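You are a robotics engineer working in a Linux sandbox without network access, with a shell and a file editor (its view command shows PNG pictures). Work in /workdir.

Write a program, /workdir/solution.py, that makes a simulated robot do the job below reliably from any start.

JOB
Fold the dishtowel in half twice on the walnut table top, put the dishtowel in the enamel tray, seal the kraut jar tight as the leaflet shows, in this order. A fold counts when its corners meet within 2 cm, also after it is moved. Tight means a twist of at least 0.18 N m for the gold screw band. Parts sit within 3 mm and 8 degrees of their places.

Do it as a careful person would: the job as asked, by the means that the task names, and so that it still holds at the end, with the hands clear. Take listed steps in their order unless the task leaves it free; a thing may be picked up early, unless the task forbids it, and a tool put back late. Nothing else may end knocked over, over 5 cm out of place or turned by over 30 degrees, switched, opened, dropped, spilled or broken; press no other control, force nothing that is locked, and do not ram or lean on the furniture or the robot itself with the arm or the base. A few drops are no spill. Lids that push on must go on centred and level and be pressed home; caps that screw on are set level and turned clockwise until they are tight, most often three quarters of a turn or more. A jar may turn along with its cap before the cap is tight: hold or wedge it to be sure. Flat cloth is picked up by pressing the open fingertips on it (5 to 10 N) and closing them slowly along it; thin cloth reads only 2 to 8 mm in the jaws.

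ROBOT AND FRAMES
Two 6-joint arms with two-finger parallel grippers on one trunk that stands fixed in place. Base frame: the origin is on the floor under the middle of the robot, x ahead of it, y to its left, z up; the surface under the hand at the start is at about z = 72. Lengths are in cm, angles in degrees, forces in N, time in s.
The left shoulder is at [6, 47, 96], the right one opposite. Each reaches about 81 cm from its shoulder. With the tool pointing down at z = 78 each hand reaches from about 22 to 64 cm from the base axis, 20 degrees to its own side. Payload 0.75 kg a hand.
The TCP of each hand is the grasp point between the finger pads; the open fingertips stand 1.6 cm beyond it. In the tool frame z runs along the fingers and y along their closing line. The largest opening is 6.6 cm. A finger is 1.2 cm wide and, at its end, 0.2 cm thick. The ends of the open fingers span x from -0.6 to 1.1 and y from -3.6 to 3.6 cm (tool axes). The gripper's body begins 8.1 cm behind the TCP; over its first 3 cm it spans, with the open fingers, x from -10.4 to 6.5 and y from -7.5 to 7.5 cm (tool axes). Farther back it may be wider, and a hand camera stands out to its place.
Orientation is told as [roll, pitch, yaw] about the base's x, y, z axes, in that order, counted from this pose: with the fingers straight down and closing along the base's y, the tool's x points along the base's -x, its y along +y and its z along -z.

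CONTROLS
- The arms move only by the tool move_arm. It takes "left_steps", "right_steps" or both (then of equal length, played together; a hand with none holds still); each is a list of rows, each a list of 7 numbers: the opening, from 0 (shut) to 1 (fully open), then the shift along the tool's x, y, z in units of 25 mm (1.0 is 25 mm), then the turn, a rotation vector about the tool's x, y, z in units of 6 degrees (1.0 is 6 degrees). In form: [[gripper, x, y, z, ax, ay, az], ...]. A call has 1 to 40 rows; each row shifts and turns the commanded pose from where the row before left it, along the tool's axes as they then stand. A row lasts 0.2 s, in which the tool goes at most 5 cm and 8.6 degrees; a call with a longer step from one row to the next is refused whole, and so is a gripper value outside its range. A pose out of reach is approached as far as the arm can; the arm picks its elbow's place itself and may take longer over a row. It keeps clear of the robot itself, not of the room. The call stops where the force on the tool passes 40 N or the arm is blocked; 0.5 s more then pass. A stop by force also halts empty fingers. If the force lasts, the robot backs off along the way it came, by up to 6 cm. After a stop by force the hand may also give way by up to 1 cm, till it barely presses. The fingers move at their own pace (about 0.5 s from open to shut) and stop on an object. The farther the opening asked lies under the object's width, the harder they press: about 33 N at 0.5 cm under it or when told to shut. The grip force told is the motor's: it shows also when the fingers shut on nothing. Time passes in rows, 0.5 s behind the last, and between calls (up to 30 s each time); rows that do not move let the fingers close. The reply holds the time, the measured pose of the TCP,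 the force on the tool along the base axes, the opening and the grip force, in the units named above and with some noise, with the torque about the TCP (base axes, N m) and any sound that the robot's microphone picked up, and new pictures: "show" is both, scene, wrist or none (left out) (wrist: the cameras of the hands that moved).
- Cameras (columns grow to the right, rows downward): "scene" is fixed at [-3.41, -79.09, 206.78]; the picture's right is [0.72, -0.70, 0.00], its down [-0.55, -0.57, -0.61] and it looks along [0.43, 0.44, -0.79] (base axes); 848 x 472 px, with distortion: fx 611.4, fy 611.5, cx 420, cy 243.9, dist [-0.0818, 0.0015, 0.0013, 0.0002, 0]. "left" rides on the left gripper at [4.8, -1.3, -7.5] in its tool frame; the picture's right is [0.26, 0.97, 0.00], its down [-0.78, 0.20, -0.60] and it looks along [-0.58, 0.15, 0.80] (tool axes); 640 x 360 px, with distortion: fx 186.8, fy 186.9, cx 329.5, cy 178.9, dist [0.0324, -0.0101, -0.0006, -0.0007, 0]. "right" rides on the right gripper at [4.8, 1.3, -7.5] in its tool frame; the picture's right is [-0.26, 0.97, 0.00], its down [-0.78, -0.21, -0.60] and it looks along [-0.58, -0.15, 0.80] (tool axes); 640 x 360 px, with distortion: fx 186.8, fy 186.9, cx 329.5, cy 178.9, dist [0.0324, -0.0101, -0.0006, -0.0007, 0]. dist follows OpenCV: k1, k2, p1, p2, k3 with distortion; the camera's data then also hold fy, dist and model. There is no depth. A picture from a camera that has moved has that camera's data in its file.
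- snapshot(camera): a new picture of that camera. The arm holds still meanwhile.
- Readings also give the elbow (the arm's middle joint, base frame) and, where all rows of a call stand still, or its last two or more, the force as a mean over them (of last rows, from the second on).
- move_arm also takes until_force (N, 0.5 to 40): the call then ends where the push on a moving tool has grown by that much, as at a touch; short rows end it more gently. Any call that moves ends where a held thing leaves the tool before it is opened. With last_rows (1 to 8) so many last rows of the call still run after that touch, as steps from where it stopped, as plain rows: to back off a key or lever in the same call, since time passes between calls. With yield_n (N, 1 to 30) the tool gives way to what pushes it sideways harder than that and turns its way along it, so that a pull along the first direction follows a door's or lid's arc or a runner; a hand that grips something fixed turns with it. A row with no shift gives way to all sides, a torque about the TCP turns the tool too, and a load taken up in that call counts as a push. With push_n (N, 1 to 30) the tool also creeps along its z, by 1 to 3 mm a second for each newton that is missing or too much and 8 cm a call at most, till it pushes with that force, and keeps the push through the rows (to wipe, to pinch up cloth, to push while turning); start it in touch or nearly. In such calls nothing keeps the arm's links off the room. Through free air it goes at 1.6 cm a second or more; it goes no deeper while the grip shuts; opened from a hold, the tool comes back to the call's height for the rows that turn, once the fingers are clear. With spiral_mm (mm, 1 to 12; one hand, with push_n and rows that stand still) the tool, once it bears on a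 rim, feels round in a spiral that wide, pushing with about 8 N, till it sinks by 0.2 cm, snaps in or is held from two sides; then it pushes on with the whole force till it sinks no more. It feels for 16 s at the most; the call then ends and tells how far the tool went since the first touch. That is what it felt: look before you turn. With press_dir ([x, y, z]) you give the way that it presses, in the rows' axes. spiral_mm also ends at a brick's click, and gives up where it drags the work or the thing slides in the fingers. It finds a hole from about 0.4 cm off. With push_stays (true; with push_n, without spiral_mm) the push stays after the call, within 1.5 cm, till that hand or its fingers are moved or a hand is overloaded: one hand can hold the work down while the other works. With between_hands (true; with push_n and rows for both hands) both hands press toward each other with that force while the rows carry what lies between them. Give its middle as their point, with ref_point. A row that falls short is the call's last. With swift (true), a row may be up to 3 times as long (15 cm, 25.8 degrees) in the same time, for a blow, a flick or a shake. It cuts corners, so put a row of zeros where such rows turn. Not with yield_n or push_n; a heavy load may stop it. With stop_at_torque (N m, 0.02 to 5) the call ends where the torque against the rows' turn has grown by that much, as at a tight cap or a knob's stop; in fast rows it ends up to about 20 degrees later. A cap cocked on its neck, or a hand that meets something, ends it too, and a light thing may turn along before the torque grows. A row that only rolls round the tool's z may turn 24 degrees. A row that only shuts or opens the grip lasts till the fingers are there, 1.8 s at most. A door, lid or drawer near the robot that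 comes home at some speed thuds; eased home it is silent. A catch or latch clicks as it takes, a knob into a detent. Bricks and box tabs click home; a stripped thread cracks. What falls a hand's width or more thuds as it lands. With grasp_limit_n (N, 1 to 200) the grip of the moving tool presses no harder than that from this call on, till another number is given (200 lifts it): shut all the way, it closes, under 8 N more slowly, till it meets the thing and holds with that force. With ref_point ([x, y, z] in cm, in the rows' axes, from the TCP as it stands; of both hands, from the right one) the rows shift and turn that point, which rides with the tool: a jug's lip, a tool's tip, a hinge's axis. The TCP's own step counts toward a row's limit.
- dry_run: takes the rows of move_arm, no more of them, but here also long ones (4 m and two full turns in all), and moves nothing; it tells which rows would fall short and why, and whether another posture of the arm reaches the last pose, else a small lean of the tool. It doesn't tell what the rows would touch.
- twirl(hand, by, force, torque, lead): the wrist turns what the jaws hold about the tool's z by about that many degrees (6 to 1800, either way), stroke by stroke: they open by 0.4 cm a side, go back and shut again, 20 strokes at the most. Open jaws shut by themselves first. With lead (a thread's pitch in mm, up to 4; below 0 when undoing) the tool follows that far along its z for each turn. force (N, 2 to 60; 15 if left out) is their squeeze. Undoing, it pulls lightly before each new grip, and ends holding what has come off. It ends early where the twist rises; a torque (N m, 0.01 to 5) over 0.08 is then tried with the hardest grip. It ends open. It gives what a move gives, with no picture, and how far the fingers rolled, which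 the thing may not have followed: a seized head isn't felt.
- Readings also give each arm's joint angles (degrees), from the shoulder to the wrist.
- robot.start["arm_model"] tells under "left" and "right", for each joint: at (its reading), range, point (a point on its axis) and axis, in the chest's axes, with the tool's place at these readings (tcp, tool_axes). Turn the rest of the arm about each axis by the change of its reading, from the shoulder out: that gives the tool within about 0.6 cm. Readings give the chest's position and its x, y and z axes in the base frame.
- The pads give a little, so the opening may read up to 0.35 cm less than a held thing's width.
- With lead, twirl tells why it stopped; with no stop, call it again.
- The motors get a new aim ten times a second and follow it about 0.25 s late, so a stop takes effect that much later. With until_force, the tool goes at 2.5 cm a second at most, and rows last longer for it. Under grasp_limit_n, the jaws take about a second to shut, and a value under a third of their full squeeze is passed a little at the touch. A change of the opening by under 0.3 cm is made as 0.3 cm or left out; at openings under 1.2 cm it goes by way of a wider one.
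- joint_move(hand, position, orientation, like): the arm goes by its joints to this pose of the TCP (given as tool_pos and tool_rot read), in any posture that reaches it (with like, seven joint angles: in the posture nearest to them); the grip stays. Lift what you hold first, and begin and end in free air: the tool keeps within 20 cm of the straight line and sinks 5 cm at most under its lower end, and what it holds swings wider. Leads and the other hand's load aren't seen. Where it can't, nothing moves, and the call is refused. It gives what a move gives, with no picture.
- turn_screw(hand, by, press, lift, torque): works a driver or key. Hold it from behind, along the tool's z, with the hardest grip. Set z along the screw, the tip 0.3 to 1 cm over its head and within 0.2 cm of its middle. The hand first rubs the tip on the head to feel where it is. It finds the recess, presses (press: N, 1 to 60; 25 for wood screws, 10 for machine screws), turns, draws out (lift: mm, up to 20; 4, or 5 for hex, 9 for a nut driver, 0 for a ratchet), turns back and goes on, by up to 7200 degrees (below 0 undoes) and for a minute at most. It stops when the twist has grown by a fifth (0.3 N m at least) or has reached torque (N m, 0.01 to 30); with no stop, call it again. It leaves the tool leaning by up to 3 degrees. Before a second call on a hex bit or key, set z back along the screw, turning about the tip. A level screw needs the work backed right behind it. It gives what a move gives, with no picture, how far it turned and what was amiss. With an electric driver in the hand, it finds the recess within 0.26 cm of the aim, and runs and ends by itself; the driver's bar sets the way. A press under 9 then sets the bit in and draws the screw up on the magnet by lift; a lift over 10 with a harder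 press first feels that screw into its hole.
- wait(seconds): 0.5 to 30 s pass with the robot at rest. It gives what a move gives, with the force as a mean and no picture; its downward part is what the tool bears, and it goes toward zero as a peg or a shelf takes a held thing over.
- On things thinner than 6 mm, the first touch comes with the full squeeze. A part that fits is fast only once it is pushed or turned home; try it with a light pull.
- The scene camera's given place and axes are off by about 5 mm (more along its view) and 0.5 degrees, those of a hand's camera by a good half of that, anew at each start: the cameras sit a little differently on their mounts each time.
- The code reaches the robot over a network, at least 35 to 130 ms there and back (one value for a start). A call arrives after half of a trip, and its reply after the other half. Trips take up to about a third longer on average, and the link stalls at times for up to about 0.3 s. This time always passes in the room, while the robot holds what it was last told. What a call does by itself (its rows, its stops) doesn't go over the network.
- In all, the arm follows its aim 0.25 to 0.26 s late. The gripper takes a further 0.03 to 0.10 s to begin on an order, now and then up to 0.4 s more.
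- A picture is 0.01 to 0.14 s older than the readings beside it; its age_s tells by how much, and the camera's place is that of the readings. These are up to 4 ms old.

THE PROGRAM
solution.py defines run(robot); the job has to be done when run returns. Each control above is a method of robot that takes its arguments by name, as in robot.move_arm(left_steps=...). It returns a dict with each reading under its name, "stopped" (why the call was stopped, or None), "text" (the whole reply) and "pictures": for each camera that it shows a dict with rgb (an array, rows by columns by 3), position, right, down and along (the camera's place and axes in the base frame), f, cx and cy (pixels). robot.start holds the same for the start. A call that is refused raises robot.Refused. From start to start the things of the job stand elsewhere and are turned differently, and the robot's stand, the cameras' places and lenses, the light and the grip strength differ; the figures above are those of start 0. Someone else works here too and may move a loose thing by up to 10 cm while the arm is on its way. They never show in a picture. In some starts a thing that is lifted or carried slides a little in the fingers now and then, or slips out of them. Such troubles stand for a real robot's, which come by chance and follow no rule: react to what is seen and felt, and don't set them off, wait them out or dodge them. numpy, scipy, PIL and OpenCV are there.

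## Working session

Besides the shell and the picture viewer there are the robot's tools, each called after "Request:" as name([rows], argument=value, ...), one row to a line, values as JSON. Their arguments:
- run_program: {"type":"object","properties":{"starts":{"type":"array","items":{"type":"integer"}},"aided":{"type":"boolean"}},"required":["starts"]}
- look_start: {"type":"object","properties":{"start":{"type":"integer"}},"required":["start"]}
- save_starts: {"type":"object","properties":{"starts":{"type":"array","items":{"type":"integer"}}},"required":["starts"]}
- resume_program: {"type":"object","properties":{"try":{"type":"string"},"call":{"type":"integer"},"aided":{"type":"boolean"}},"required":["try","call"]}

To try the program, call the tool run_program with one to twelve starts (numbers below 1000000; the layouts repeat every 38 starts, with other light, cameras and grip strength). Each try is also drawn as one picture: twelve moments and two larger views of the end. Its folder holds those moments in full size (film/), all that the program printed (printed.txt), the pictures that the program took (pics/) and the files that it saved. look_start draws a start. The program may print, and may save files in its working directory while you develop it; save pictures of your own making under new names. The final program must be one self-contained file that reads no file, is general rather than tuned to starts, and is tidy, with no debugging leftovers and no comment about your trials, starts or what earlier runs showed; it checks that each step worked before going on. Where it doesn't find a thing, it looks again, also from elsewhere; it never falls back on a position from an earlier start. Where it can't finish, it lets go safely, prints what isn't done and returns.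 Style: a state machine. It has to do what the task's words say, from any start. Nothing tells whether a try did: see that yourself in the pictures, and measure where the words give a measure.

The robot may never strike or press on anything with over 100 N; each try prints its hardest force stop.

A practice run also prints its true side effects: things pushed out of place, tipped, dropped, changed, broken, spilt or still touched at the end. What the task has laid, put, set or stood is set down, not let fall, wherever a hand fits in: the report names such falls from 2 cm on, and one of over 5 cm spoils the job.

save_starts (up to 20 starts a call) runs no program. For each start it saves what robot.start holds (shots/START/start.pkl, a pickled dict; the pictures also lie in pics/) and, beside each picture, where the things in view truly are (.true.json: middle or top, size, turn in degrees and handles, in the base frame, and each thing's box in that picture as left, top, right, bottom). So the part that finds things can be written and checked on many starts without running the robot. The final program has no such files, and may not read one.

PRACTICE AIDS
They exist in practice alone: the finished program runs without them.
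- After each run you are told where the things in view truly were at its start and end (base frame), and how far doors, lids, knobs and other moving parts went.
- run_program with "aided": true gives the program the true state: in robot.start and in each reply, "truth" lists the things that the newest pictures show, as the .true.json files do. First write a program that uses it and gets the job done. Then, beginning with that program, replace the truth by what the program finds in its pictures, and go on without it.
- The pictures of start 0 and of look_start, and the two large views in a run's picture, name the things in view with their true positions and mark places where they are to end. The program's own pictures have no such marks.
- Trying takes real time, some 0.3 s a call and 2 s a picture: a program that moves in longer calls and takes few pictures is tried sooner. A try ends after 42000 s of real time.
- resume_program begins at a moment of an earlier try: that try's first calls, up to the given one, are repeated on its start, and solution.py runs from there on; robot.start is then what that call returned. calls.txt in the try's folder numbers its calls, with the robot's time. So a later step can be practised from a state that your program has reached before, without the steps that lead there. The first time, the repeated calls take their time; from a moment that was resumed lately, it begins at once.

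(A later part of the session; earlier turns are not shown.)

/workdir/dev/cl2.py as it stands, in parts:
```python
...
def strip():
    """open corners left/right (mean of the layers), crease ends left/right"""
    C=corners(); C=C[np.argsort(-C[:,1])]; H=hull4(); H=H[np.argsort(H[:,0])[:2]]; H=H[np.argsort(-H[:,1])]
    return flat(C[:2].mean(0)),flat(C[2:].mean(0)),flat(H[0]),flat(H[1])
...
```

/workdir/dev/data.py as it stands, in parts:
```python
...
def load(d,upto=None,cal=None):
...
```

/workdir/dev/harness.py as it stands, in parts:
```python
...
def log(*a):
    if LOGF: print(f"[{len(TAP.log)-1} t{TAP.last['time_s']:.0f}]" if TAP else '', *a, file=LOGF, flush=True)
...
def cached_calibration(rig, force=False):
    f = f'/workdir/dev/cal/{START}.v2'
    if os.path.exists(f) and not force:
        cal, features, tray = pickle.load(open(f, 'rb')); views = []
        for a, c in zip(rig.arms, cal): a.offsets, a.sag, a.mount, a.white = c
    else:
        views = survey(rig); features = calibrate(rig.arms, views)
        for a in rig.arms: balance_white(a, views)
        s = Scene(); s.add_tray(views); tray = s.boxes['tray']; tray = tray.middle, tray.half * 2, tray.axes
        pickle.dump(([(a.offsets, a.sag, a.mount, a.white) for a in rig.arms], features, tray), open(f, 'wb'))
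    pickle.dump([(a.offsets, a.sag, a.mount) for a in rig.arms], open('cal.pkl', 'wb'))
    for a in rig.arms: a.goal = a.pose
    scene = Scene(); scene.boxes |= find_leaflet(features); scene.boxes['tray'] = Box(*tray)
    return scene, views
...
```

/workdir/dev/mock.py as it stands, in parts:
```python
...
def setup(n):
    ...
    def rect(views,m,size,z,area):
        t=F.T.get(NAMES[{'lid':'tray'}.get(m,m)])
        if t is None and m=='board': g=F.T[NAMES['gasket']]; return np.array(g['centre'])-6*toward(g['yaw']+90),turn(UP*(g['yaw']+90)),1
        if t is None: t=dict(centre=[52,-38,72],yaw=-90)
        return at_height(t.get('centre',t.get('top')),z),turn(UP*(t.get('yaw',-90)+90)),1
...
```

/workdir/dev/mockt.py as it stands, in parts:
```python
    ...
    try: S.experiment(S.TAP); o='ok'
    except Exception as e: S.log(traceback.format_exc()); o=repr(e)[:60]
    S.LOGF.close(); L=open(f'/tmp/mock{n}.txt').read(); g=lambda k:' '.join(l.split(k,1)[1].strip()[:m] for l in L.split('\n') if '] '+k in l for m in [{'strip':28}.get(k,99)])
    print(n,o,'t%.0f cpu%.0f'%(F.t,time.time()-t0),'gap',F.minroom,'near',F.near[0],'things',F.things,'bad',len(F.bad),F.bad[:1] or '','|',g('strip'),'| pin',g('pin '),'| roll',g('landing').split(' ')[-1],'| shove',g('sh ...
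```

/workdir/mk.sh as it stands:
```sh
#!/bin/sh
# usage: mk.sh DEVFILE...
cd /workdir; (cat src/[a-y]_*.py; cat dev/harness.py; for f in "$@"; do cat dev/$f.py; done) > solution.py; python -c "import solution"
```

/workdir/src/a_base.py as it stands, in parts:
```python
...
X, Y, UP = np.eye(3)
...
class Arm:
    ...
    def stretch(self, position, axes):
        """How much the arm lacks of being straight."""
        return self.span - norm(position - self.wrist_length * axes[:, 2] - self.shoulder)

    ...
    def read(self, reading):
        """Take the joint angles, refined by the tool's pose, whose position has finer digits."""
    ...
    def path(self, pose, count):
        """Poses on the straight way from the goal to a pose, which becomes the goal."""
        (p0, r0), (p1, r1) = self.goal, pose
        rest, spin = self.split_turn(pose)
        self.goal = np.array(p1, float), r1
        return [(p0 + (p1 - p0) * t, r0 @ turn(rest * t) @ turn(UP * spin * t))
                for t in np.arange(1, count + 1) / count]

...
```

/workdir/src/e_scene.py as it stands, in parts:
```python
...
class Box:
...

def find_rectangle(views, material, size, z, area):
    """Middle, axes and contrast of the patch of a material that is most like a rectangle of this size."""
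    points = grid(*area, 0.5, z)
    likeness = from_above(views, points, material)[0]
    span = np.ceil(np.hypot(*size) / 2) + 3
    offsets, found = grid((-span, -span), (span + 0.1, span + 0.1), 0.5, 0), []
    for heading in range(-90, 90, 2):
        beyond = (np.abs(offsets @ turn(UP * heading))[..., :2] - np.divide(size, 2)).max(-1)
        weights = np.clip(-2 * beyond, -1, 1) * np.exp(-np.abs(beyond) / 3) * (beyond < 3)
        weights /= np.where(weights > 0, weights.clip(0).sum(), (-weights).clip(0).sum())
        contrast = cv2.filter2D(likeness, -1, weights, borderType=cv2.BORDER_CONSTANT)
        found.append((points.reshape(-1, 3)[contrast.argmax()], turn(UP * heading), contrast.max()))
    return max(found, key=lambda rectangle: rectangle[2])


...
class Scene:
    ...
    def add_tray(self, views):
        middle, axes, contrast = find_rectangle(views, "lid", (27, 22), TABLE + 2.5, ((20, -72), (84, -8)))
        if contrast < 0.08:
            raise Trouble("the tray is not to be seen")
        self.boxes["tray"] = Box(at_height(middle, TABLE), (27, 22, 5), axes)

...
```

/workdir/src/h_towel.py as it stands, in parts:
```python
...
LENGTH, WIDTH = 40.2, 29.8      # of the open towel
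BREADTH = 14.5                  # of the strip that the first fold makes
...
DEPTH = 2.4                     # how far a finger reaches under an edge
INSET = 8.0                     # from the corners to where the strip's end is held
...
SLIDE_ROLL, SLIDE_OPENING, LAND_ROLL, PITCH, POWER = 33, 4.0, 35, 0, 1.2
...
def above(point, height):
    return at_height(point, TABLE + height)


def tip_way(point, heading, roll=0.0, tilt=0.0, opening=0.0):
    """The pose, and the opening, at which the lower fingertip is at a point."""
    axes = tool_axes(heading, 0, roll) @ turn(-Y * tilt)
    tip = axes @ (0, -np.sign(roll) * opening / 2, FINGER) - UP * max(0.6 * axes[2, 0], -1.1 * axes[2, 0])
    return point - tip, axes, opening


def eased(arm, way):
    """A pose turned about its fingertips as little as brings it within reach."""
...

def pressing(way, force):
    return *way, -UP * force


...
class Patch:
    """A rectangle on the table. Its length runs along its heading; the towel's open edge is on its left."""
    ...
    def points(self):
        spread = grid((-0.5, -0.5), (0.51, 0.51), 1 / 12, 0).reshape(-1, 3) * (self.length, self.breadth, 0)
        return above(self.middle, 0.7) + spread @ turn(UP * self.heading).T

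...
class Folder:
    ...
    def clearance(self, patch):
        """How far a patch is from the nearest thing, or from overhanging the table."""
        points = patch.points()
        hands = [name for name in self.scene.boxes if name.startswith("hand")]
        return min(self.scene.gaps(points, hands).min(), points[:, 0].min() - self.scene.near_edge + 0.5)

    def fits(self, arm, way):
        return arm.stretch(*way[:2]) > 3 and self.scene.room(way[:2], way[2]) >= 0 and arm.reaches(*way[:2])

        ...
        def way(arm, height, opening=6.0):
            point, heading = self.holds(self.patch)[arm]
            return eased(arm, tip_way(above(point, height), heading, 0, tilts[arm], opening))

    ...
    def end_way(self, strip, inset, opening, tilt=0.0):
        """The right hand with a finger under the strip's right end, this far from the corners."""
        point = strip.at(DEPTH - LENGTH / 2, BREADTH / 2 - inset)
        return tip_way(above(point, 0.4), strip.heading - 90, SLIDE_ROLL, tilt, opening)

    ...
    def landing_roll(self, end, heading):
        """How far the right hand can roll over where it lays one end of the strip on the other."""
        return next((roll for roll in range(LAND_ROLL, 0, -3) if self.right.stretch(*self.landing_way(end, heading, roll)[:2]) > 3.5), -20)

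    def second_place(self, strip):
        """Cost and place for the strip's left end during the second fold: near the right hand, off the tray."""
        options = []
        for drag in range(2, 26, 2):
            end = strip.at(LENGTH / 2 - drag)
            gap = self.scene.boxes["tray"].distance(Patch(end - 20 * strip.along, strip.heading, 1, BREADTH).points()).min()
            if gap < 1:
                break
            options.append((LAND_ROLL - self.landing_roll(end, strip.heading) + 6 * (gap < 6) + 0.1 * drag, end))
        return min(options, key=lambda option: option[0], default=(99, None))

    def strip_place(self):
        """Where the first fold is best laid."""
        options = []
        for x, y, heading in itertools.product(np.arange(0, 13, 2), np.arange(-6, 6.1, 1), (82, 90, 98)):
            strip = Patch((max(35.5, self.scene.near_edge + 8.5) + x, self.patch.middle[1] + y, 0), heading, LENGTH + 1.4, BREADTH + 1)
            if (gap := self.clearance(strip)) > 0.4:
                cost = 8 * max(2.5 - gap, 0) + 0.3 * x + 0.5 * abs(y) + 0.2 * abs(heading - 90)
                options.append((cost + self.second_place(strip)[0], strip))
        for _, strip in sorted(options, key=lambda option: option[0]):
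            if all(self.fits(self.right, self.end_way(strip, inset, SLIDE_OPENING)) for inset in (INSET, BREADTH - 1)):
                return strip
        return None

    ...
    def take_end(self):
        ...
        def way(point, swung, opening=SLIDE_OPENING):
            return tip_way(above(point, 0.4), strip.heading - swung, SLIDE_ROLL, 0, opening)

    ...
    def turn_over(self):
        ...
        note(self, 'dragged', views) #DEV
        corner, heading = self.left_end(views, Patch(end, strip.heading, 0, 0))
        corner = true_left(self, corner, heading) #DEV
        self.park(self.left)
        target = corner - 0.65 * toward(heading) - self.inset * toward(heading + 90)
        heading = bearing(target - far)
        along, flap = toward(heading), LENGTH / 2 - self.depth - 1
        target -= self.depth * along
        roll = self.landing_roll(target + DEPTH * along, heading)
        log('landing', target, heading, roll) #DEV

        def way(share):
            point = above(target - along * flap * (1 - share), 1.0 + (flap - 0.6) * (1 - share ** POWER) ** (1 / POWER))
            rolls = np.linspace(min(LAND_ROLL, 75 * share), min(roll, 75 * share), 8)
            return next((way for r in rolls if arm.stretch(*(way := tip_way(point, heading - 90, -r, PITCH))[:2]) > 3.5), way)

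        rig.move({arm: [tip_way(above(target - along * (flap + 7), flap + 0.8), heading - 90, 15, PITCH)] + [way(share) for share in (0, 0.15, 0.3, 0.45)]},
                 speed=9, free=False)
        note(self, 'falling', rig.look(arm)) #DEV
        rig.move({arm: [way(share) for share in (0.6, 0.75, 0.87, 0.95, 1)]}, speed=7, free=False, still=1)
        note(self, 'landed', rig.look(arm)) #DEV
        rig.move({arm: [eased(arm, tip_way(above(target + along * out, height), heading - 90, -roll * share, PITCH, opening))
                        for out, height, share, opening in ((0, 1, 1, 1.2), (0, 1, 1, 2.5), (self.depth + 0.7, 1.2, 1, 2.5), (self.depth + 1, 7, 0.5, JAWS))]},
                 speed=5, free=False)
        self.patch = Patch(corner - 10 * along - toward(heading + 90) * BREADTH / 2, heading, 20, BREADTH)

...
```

```bash
cd /workdir; python3 - <<'E'
import re
s=open('src/h_towel.py').read()
s=s.replace('''def pressing(way, force):''','''def rolled_way(arm, point, heading, roll, tilt=0.0, opening=0.0):
    """As tip_way, with as much of the roll as the arm's reach allows."""
    ways = [tip_way(point, heading, roll * share, tilt, opening) for share in np.linspace(1, 0.05, 20)]
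    return next((way for way in ways if arm.stretch(*way[:2]) > 3.3), None) or eased(arm, ways[-1])


def pressing(way, force):''')
s=s.replace("return tip_way(above(point, 0.4), strip.heading - swung, SLIDE_ROLL, 0, opening)","return rolled_way(arm, above(point, 0.4), strip.heading - swung, SLIDE_ROLL, 0, opening)")
s=s.replace('''            rolls = np.linspace(min(LAND_ROLL, 75 * share), min(roll, 75 * share), 8)
            return next((way for r in rolls if arm.stretch(*(way := tip_way(point, heading - 90, -r, PITCH))[:2]) > 3.5), way)
''','''            return rolled_way(arm, point, heading - 90, -min(LAND_ROLL, 75 * share), PITCH)
''')
s=s.replace('''        roll = self.landing_roll(target + DEPTH * along, heading)
        log('landing', target, heading, roll) #DEV
''','''        log('landing', target, heading, self.landing_roll(target + DEPTH * along, heading)) #DEV
''')
s=s.replace("[eased(arm, tip_way(above(target + along * out, height), heading - 90, -roll * share, PITCH, opening))","[rolled_way(arm, above(target + along * out, height), heading - 90, -LAND_ROLL * share, PITCH, opening)")
open('src/h_towel.py','w').write(s)
s=open('dev/mock.py').read()
s=s.replace("        if t is None: t=dict(centre=[52,-38,72],yaw=-90)","""        if t is None and os.path.exists(f'/workdir/dev/cal/{n}.v2'): c,_,A=pickle.load(open(f'/workdir/dev/cal/{n}.v2','rb'))[2]; return c,A,1
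        if t is None: t=dict(centre=[52,F.T['dishtowel']['own_corners'][0][1]-58,72],yaw=-90)""")
open('dev/mock.py','w').write(s)
E
cat > dev/both.sh <<'E'
cd /workdir/dev; export OMP_NUM_THREADS=1; python3 $1 "range(0,19)" d > /tmp/o1 2>&1 & python3 $1 "range(19,38)" d > /tmp/o2 2>&1; wait; cat /tmp/o1 /tmp/o2
E
sed -i "s/o=repr(e)\[:60\]/o=str(e)[:45]/; s/F.bad\[:1\] or ''/F.bad[0][:2] if F.bad else ''/; s/'strip':28/'strip':24/" dev/mockt.py
./mk.sh t1; bash dev/both.sh mockt.py | cut -c1-200
```

```text
0 there is no way to lay the packet in the tray t84 cpu2 gap (2.8, 19) near 23.1 things (1.5, 20, 'r') bad 0  | [40.   -7.78  0.  ] 90 3 | pin 0 38 | roll 35 | shove  
1 there is no way to lay the packet in the tray t85 cpu2 gap (2.7, 19) near 22.5 things (0.8, 22, 'r') bad 0  | [40.   -8.78  0.  ] 82 0 | pin 0 38 | roll 35 | shove  chamber
2 there is no way to lay the packet in the tray t84 cpu2 gap (2.7, 19) near 21.5 things (1.0, 24, 'r') bad 0  | [35.5  -9.05  0.  ] 90 3 | pin 0 38 | roll 35 | shove  
3 there is no way to lay the packet in the tray t97 cpu2 gap (2.7, 19) near 26.7 things (0.9, 24, 'r') bad 0  | [35.5   4.23  0.  ] 90 3 | pin 0 38 | roll 8 | shove 5 
4 there is no way to lay the packet in the tray t85 cpu2 gap (2.7, 19) near 21.1 things (1.2, 24, 'r') bad 0  | [35.5  -1.77  0.  ] 90 3 | pin 0 38 | roll 26 | shove  
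5 there is no way to lay the packet in the tray t86 cpu2 gap (2.7, 19) near 21.8 things (1.1, 20, 'r') bad 0  | [35.5  -5.88  0.  ] 82 0 | pin 0 38 | roll 35 | shove  
6 there is no way to lay the packet in the tray t101 cpu2 gap (2.7, 19) near 20.0 things (1.0, 24, 'r') bad 0  | [35.5  -5.62  0.  ] 90 3 | pin 0 38 | roll 35 | shove 5 
7 there is no way to lay the packet in the tray t97 cpu2 gap (2.7, 19) near 19.8 things (0.1, 24, 'r') bad 0  | [37.5   0.52  0.  ] 98 2 | pin 0 38 | roll 11 | shove 7 
8 there is no way to lay the packet in the tray t85 cpu2 gap (2.7, 19) near 21.2 things (1.7, 8, 'l') bad 0  | [ 35.5  -11.67   0.  ] 9 | pin 0 38 | roll 35 | shove  
9 there is no way to lay the packet in the tray t85 cpu3 gap (2.7, 19) near 21.3 things (1.0, 24, 'r') bad 0  | [35.5  -4.77  0.  ] 90 3 | pin 0 38 | roll 35 | shove  bung
10 there is no room to pinch the towel t5 cpu1 gap (9,) near 99 things (12.0, 1, 'l') bad 0  | [ 35.5  -10.78   0.  ] 9 | pin  | roll  | shove  
11 there is no way to lay the packet in the tray t83 cpu2 gap (2.7, 19) near 21.5 things (0.9, 24, 'r') bad 0  | [35.5  -8.78  0.  ] 98 3 | pin 0 38 | roll 32 | shove  
12 there is no way to lay the packet in the tray t77 cpu2 gap (2.7, 19) near 23.6 things (0.1, 24, 'r') bad 21 (33, 'right') | [35.5   6.22  0.  ] 98 2 | pin 0 38 | roll -20 | shove  
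13 there is no way to lay the packet in the tray t100 cpu2 gap (2.7, 19) near 20.6 things (0.9, 24, 'r') bad 0  | [35.5  -4.78  0.  ] 98 1 | pin 0 38 | roll 35 | shove 7 
14 there is no way to lay the packet in the tray t85 cpu2 gap (2.7, 19) near 21.2 things (1.5, 22, 'r') bad 0  | [35.5 -2.2  0. ] 90 2.97 | pin 0 38 | roll 26 | shove  
15 there is no room to lay the first fold t5 cpu0 gap (9,) near 99 things (12.0, 1, 'l') bad 0  |  | pin  | roll  | shove  
16 there is no way to lay the packet in the tray t85 cpu3 gap (2.7, 19) near 21.1 things (1.0, 24, 'r') bad 0  | [35.5 -1.1  0. ] 90 2.52 | pin 0 38 | roll 23 | shove  
17 there is no way to lay the packet in the tray t85 cpu2 gap (2.7, 19) near 21.2 things (0.7, 24, 'r') bad 0  | [35.5 -0.6  0. ] 90 1.92 | pin 0 38 | roll 17 | shove  
18 there is no way to lay the packet in the tray t85 cpu3 gap (2.2, 19) near 22.9 things (1.2, 20, 'r') bad 0  | [40.  -1.5  0. ] 90 3.17 | pin -2 38 | roll 17 | shove  
19 there is no way to lay the packet in the tray t99 cpu2 gap (2.7, 19) near 19.9 things (0.9, 24, 'r') bad 0  | [35.5   3.23  0.  ] 90 0 | pin 0 38 | roll 11 | shove 7 
20 there is no way to lay the packet in the tray t99 cpu2 gap (2.7, 19) near 20.4 things (0.6, 24, 'r') bad 0  | [35.5   7.22  0.  ] 90 0 | pin 0 38 | roll 2 | shove 8 
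21 there is no way to lay the packet in the tray t97 cpu1 gap (2.7, 19) near 20.5 things (0.2, 24, 'r') bad 0  | [37.5  -1.35  0.  ] 90 0 | pin 0 38 | roll 17 | shove 6 
22 there is no way to lay the packet in the tray t100 cpu2 gap (2.7, 19) near 23.2 things (0.5, 24, 'r') bad 0  | [40.   -4.78  0.  ] 90 3 | pin 0 38 | roll 20 | shove 6 bung
23 there is no way to lay the packet in the tray t101 cpu2 gap (2.7, 19) near 21.2 things (0.9, 24, 'r') bad 0  | [35.5  -0.18  0.  ] 90 2 | pin 0 38 | roll 23 | shove 7 
24 there is no way to lay the packet in the tray t98 cpu2 gap (2.7, 19) near 22.9 things (0.6, 24, 'r') bad 0  | [40.   -0.77  0.  ] 90 3 | pin 0 38 | roll 14 | shove 8 
25 there is no way to lay the packet in the tray t86 cpu2 gap (2.7, 19) near 21.9 things (0.5, 20, 'r') bad 0  | [35.5  -5.68  0.  ] 82 0 | pin 0 38 | roll 35 | shove  
26 there is no way to lay the packet in the tray t85 cpu2 gap (2.7, 19) near 20.2 things (1.3, 8, 'l') bad 0  | [37.5  -7.78  0.  ] 82 0 | pin 0 38 | roll 35 | shove  
27 there is no way to lay the packet in the tray t85 cpu2 gap (2.7, 19) near 21.5 things (2.4, 38, 'r') bad 0  | [35.5  -9.78  0.  ] 90 3 | pin 0 38 | roll 35 | shove  
28 there is no way to lay the packet in the tray t84 cpu2 gap (2.8, 19) near 23.3 things (-0.4, 8, 'l') bad 0  | [40.   -7.78  0.  ] 90 3 | pin 0 38 | roll 35 | shove  
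29 there is no way to lay the packet in the tray t76 cpu2 gap (2.2, 21) near 29.3 things (0.6, 24, 'r') bad 18 (33, 'right') | [47.5   6.22  0.  ] 82 2 | pin 0 34 | roll -20 | shove  bung chamber
30 there is no way to lay the packet in the tray t99 cpu2 gap (2.7, 19) near 21.2 things (0.1, 24, 'r') bad 0  | [35.5   2.23  0.  ] 90 0 | pin 0 38 | roll 8 | shove 7 
31 there is no room to lay the first fold t5 cpu0 gap (9,) near 99 things (12.0, 1, 'l') bad 0  |  | pin  | roll  | shove  bell
32 there is no way to lay the packet in the tray t85 cpu2 gap (2.7, 19) near 21.4 things (1.2, 22, 'r') bad 0  | [ 35.5  -11.78   0.  ] 9 | pin 0 38 | roll 35 | shove  bung
33 there is no way to lay the packet in the tray t85 cpu2 gap (2.7, 19) near 20.0 things (0.8, 9, 'l') bad 0  | [35.5  -4.53  0.  ] 90 3 | pin 0 38 | roll 35 | shove  
34 there is no way to lay the packet in the tray t85 cpu2 gap (2.8, 19) near 23.1 things (2.0, 22, 'r') bad 0  | [ 40.   -10.78   0.  ] 9 | pin 0 38 | roll 35 | shove  
35 there is no way to lay the packet in the tray t97 cpu2 gap (2.8, 19) near 20.2 things (0.8, 24, 'r') bad 0  | [ 37.5 -10.4   0. ] 98 1 | pin 0 38 | roll 32 | shove 2 
36 there is no way to lay the packet in the tray t84 cpu3 gap (2.7, 19) near 21.4 things (2.3, 22, 'r') bad 0  | [35.5 -3.7  0. ] 90 3.75 | pin 0 38 | roll 32 | shove  
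37 there is no way to lay the packet in the tray t76 cpu2 gap (2.8, 19) near 20.2 things (0.1, 24, 'r') bad 19 (33, 'right') | [39.5   5.22  0.  ] 98 1 | pin 0 38 | roll -20 | shove  bung
```

```bash
cd /workdir; python3 - <<'E'
s=open('src/e_scene.py').read()
s=s.replace('''def find_rectangle(''','''class Tray(Box):
    def distance(self, points):
        hollow = Box(self.middle + UP * 10.3, (2 * self.half[0] - 1.8, 2 * self.half[1] - 1.8, 20), self.axes)
        return np.maximum(super().distance(points), -hollow.distance(points))


def find_rectangle(''')
s=s.replace('self.boxes["tray"] = Box(at_height','self.boxes["tray"] = Tray(at_height')
open('src/e_scene.py','w').write(s)
s=open('dev/harness.py').read().replace("scene.boxes['tray'] = Box(*tray)","scene.boxes['tray'] = Tray(*tray)")
open('dev/harness.py','w').write(s)
s=open('src/h_towel.py').read()
s=s.replace('''        for x, y, heading in itertools.product(np.arange(0, 13, 2), np.arange(-6, 6.1, 1), (82, 90, 98)):
            strip = Patch((max(35.5, self.scene.near_edge + 8.5) + x, self.patch.middle[1] + y, 0), heading, LENGTH + 1.4, BREADTH + 1)
            if (gap := self.clearance(strip)) > 0.4:
                cost = 8 * max(2.5 - gap, 0) + 0.3 * x + 0.5 * abs(y) + 0.2 * abs(heading - 90)
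''','''        for x, y, heading in itertools.product(np.arange(31, 50, 1.5), np.arange(-7, 7.1, 1), (82, 90, 98)):
            strip = Patch((x, self.patch.middle[1] + y, 0), heading, LENGTH + 1.4, BREADTH + 1)
            if (gap := self.clearance(strip)) > 0.4:
                cost = 8 * max(2.5 - gap, 0) + 0.4 * abs(x - 35.5) + 0.5 * abs(y) + 0.2 * abs(heading - 90)
''')
s=s.replace('''self.scene.boxes["tray"].distance(Patch(end - 20 * strip.along, strip.heading, 1, BREADTH).points()).min()
            if gap < 1:
                break
            options.append((LAND_ROLL - self.landing_roll(end, strip.heading) + 6 * (gap < 6) + 0.1 * drag, end))''','''self.scene.boxes["tray"].distance(Patch(end - 20 * strip.along, strip.heading, 1, BREADTH).points()).min()
            if gap < 1:
                break
            options.append((LAND_ROLL - self.landing_roll(end, strip.heading) + 6 * (gap < 6) + 0.1 * drag, end))''')
s=s.replace("points[:, 0].min() - self.scene.near_edge + 0.5)","points[:, 0].min() - self.scene.near_edge + 1.5)")
s=s.replace("            if all(self.fits(self.right, self.end_way(strip, inset, SLIDE_OPENING)) for inset in (INSET, BREADTH - 1)):","            if all(self.fits(self.right, self.end_way(strip, inset, SLIDE_OPENING)) for inset in (INSET, BREADTH - 3)):")
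open('src/h_towel.py','w').write(s)
E
./mk.sh t1; bash dev/both.sh mockt.py | cut -c1-200
```

```text
0 ok t116 cpu4 gap (2.7, 19) near 21.5 things (0.7, 49, 'r') bad 0  | [38.5  -5.78  0.  ] 90 2 | pin 0 38 | roll 32 | shove  
1 ok t118 cpu3 gap (2.7, 19) near 20.0 things (0.9, 49, 'r') bad 0  | [37.   -5.78  0.  ] 90 1 | pin 0 38 | roll 35 | shove  chamber
2 ok t121 cpu4 gap (2.7, 19) near 21.5 things (0.8, 47, 'r') bad 0  | [35.5  -9.05  0.  ] 90 3 | pin 0 38 | roll 35 | shove  
3 ok t116 cpu4 gap (2.7, 19) near 25.2 things (0.5, 47, 'r') bad 0  | [34.    4.23  0.  ] 90 3 | pin 0 38 | roll 11 | shove  
4 ok t121 cpu5 gap (2.7, 19) near 22.7 things (0.5, 47, 'r') bad 0  | [34.   -1.77  0.  ] 90 3 | pin 0 38 | roll 29 | shove  
5 ok t121 cpu4 gap (2.7, 19) near 22.7 things (0.9, 47, 'r') bad 0  | [34.   -2.88  0.  ] 90 2 | pin 0 38 | roll 32 | shove  
6 ok t137 cpu4 gap (2.7, 19) near 20.0 things (0.9, 52, 'r') bad 0  | [35.5  -5.62  0.  ] 90 4 | pin 0 38 | roll 35 | shove 5 
7 ok t126 cpu4 gap (2.7, 19) near 23.7 things (0.7, 49, 'r') bad 0  | [32.5  -2.48  0.  ] 90 1 | pin 0 38 | roll 32 | shove  
8 ok t121 cpu3 gap (2.7, 19) near 21.2 things (0.9, 47, 'r') bad 0  | [ 35.5  -11.67   0.  ] 9 | pin 0 38 | roll 35 | shove  
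9 ok t122 cpu6 gap (2.7, 19) near 21.3 things (-0.1, 40, 'r') bad 0  | [35.5  -4.77  0.  ] 90 4 | pin 0 38 | roll 35 | shove  bung
10 there is no room to pinch the towel t5 cpu2 gap (9,) near 99 things (12.0, 1, 'l') bad 0  | [ 35.5  -10.78   0.  ] 9 | pin  | roll  | shove  
11 ok t124 cpu4 gap (2.7, 19) near 22.8 things (0.9, 49, 'r') bad 0  | [34.   -9.78  0.  ] 90 4 | pin 0 38 | roll 35 | shove  
12 ok t142 cpu4 gap (2.6, 19) near 20.3 things (0.8, 52, 'r') bad 0  | [31.    4.22  0.  ] 82 2 | pin 0 38 | roll 17 | shove 2 
13 ok t151 cpu4 gap (2.7, 19) near 20.6 things (0.6, 24, 'r') bad 0  | [31.   -6.78  0.  ] 98 2 | pin 2 30 | roll 32 | shove 2 
14 ok t120 cpu4 gap (2.7, 19) near 22.8 things (0.8, 47, 'r') bad 0  | [34.  -4.2  0. ] 90 3.25 | pin 0 38 | roll 35 | shove  
15 there is no room to pinch the towel t5 cpu1 gap (9,) near 99 things (12.0, 1, 'l') bad 0  | [37.   -8.78  0.  ] 90 0 | pin  | roll  | shove  
16 ok t122 cpu5 gap (2.7, 19) near 22.8 things (0.9, 47, 'r') bad 0  | [34.  -1.1  0. ] 90 2.52 | pin 0 38 | roll 26 | shove  
17 ok t122 cpu4 gap (2.7, 19) near 22.8 things (0.5, 47, 'r') bad 0  | [34.  -0.6  0. ] 90 1.92 | pin 0 38 | roll 20 | shove  
18 ok t117 cpu5 gap (2.2, 19) near 21.4 things (0.7, 49, 'r') bad 0  | [38.5 -2.5  0. ] 90 2.75 | pin -2 38 | roll 23 | shove  
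19 ok t144 cpu4 gap (2.7, 19) near 23.8 things (0.6, 16, 'l') bad 0  | [32.5   3.23  0.  ] 90 0 | pin 0 38 | roll 17 | shove 4 
20 ok t137 cpu4 gap (2.7, 19) near 20.4 things (0.7, 24, 'r') bad 0  | [34.    7.22  0.  ] 90 1 | pin 0 38 | roll 5 | shove 8 
21 ok t131 cpu3 gap (2.7, 19) near 20.0 things (0.2, 24, 'r') bad 0  | [37.   -1.35  0.  ] 90 0 | pin 0 38 | roll 17 | shove 6 
22 ok t133 cpu4 gap (2.7, 19) near 21.7 things (0.2, 24, 'r') bad 0  | [38.5  -4.78  0.  ] 90 2 | pin 0 38 | roll 23 | shove 7 bung
23 ok t137 cpu4 gap (2.7, 19) near 22.8 things (0.7, 54, 'r') bad 0  | [34.   -0.18  0.  ] 90 2 | pin 0 38 | roll 23 | shove 6 
24 ok t133 cpu4 gap (2.7, 19) near 21.4 things (0.5, 52, 'r') bad 0  | [38.5  -0.77  0.  ] 90 2 | pin 0 38 | roll 17 | shove 8 
25 ok t128 cpu4 gap (2.7, 19) near 23.6 things (0.9, 47, 'r') bad 0  | [32.5  -3.68  0.  ] 90 1 | pin 0 38 | roll 35 | shove  
26 ok t134 cpu4 gap (2.8, 19) near 23.2 things (0.5, 52, 'r') bad 0  | [40.   -7.78  0.  ] 90 0 | pin 0 38 | roll 35 | shove 6 
27 ok t121 cpu5 gap (2.7, 19) near 21.5 things (0.9, 47, 'r') bad 0  | [35.5  -9.78  0.  ] 90 4 | pin 0 38 | roll 35 | shove  
28 ok t116 cpu4 gap (2.7, 19) near 21.8 things (-0.4, 8, 'l') bad 0  | [38.5  -6.78  0.  ] 90 2 | pin 0 38 | roll 35 | shove  
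29 ok t128 cpu4 gap (2.6, 19) near 19.8 things (0.0, 20, 'r') bad 0  | [31.   -1.78  0.  ] 82 2 | pin 0 38 | roll 32 | shove  bung chamber
30 ok t145 cpu4 gap (2.7, 19) near 23.7 things (0.2, 16, 'l') bad 0  | [32.5   3.23  0.  ] 90 0 | pin 0 38 | roll 17 | shove 8 
31 ok t129 cpu3 gap (2.7, 19) near 21.5 things (0.1, 9, 'l') bad 0  | [32.5  -6.18  0.  ] 82 2 | pin 0 38 | roll 35 | shove  bell
32 ok t121 cpu3 gap (2.7, 19) near 22.7 things (0.9, 49, 'r') bad 0  | [ 34.   -11.78   0.  ] 9 | pin 0 38 | roll 35 | shove  bung
33 ok t130 cpu4 gap (2.7, 19) near 22.8 things (0.6, 47, 'r') bad 0  | [34.   -3.53  0.  ] 90 3 | pin 0 38 | roll 35 | shove  
34 ok t118 cpu3 gap (2.8, 19) near 21.6 things (0.9, 47, 'r') bad 0  | [ 38.5  -11.78   0.  ] 9 | pin 0 38 | roll 32 | shove  
35 ok t134 cpu4 gap (2.8, 19) near 20.0 things (0.9, 52, 'r') bad 0  | [ 37.  -10.4   0. ] 98 1 | pin 0 38 | roll 35 | shove 2 
36 ok t122 cpu6 gap (2.7, 19) near 22.8 things (1.0, 47, 'r') bad 0  | [34.  -3.7  0. ] 90 3.25 | pin 0 38 | roll 35 | shove  
37 ok t115 cpu3 gap (2.7, 19) near 23.8 things (0.9, 47, 'r') bad 0  | [32.5   5.22  0.  ] 90 1 | pin 0 38 | roll 5 | shove  bung
```

```bash
cd /workdir; ls; ls src dev | head -100; wc -l src/*.py; cat mk.sh; ls runs | tail -5
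```

```text
dev
mk.sh
ov.py
ov.txt
ov2.py
pics
runs
shots
solution.py
src
start0
v
dev:
a3.py
both.sh
cal
cl.py
cl2.py
cl3.py
cl4.py
cl5.py
cl6.py
cl7.py
cm.py
col.py
data.py
e1.py
e2.py
e3.py
e4.py
e5.py
e6.py
fing.py
fr.py
fr2.py
fr3.py
geo.py
harness.py
j1.py
j2.py
k2.py
kin.py
kv.py
lay.py
lg.sh
loc0.py
m1.py
mock.py
mockc.py
mockd.py
mockt.py
mont.py
ortho.py
ortho2.py
ovl.py
pl.py
recal.py
reg.py
sfm.py
sm.sh
src.py
t.py
t1.py
tcal.py
tcal2.py
vis0.py
x1.py
x10.py
x11.py
x12.py
x13.py
x2.py
x3.py
x4.py
x5.py
x6.py
x7.py
x8.py
x9.py
xlib.py
y1.py
z1.py

src:
a_base.py
b_view.py
c_rig.py
d_body.py
e_scene.py
f_hand.py
g_seal.py
h_towel.py
   312 src/a_base.py
   270 src/b_view.py
   110 src/c_rig.py
   212 src/d_body.py
   137 src/e_scene.py
   260 src/f_hand.py
   263 src/g_seal.py
   419 src/h_towel.py
  1983 total
#!/bin/sh
# usage: mk.sh DEVFILE...
cd /workdir; (cat src/[a-y]_*.py; cat dev/harness.py; for f in "$@"; do cat dev/$f.py; done) > solution.py; python -c "import solution"
029_start44
029_start5
029_start6
029_start7
029_start8
```

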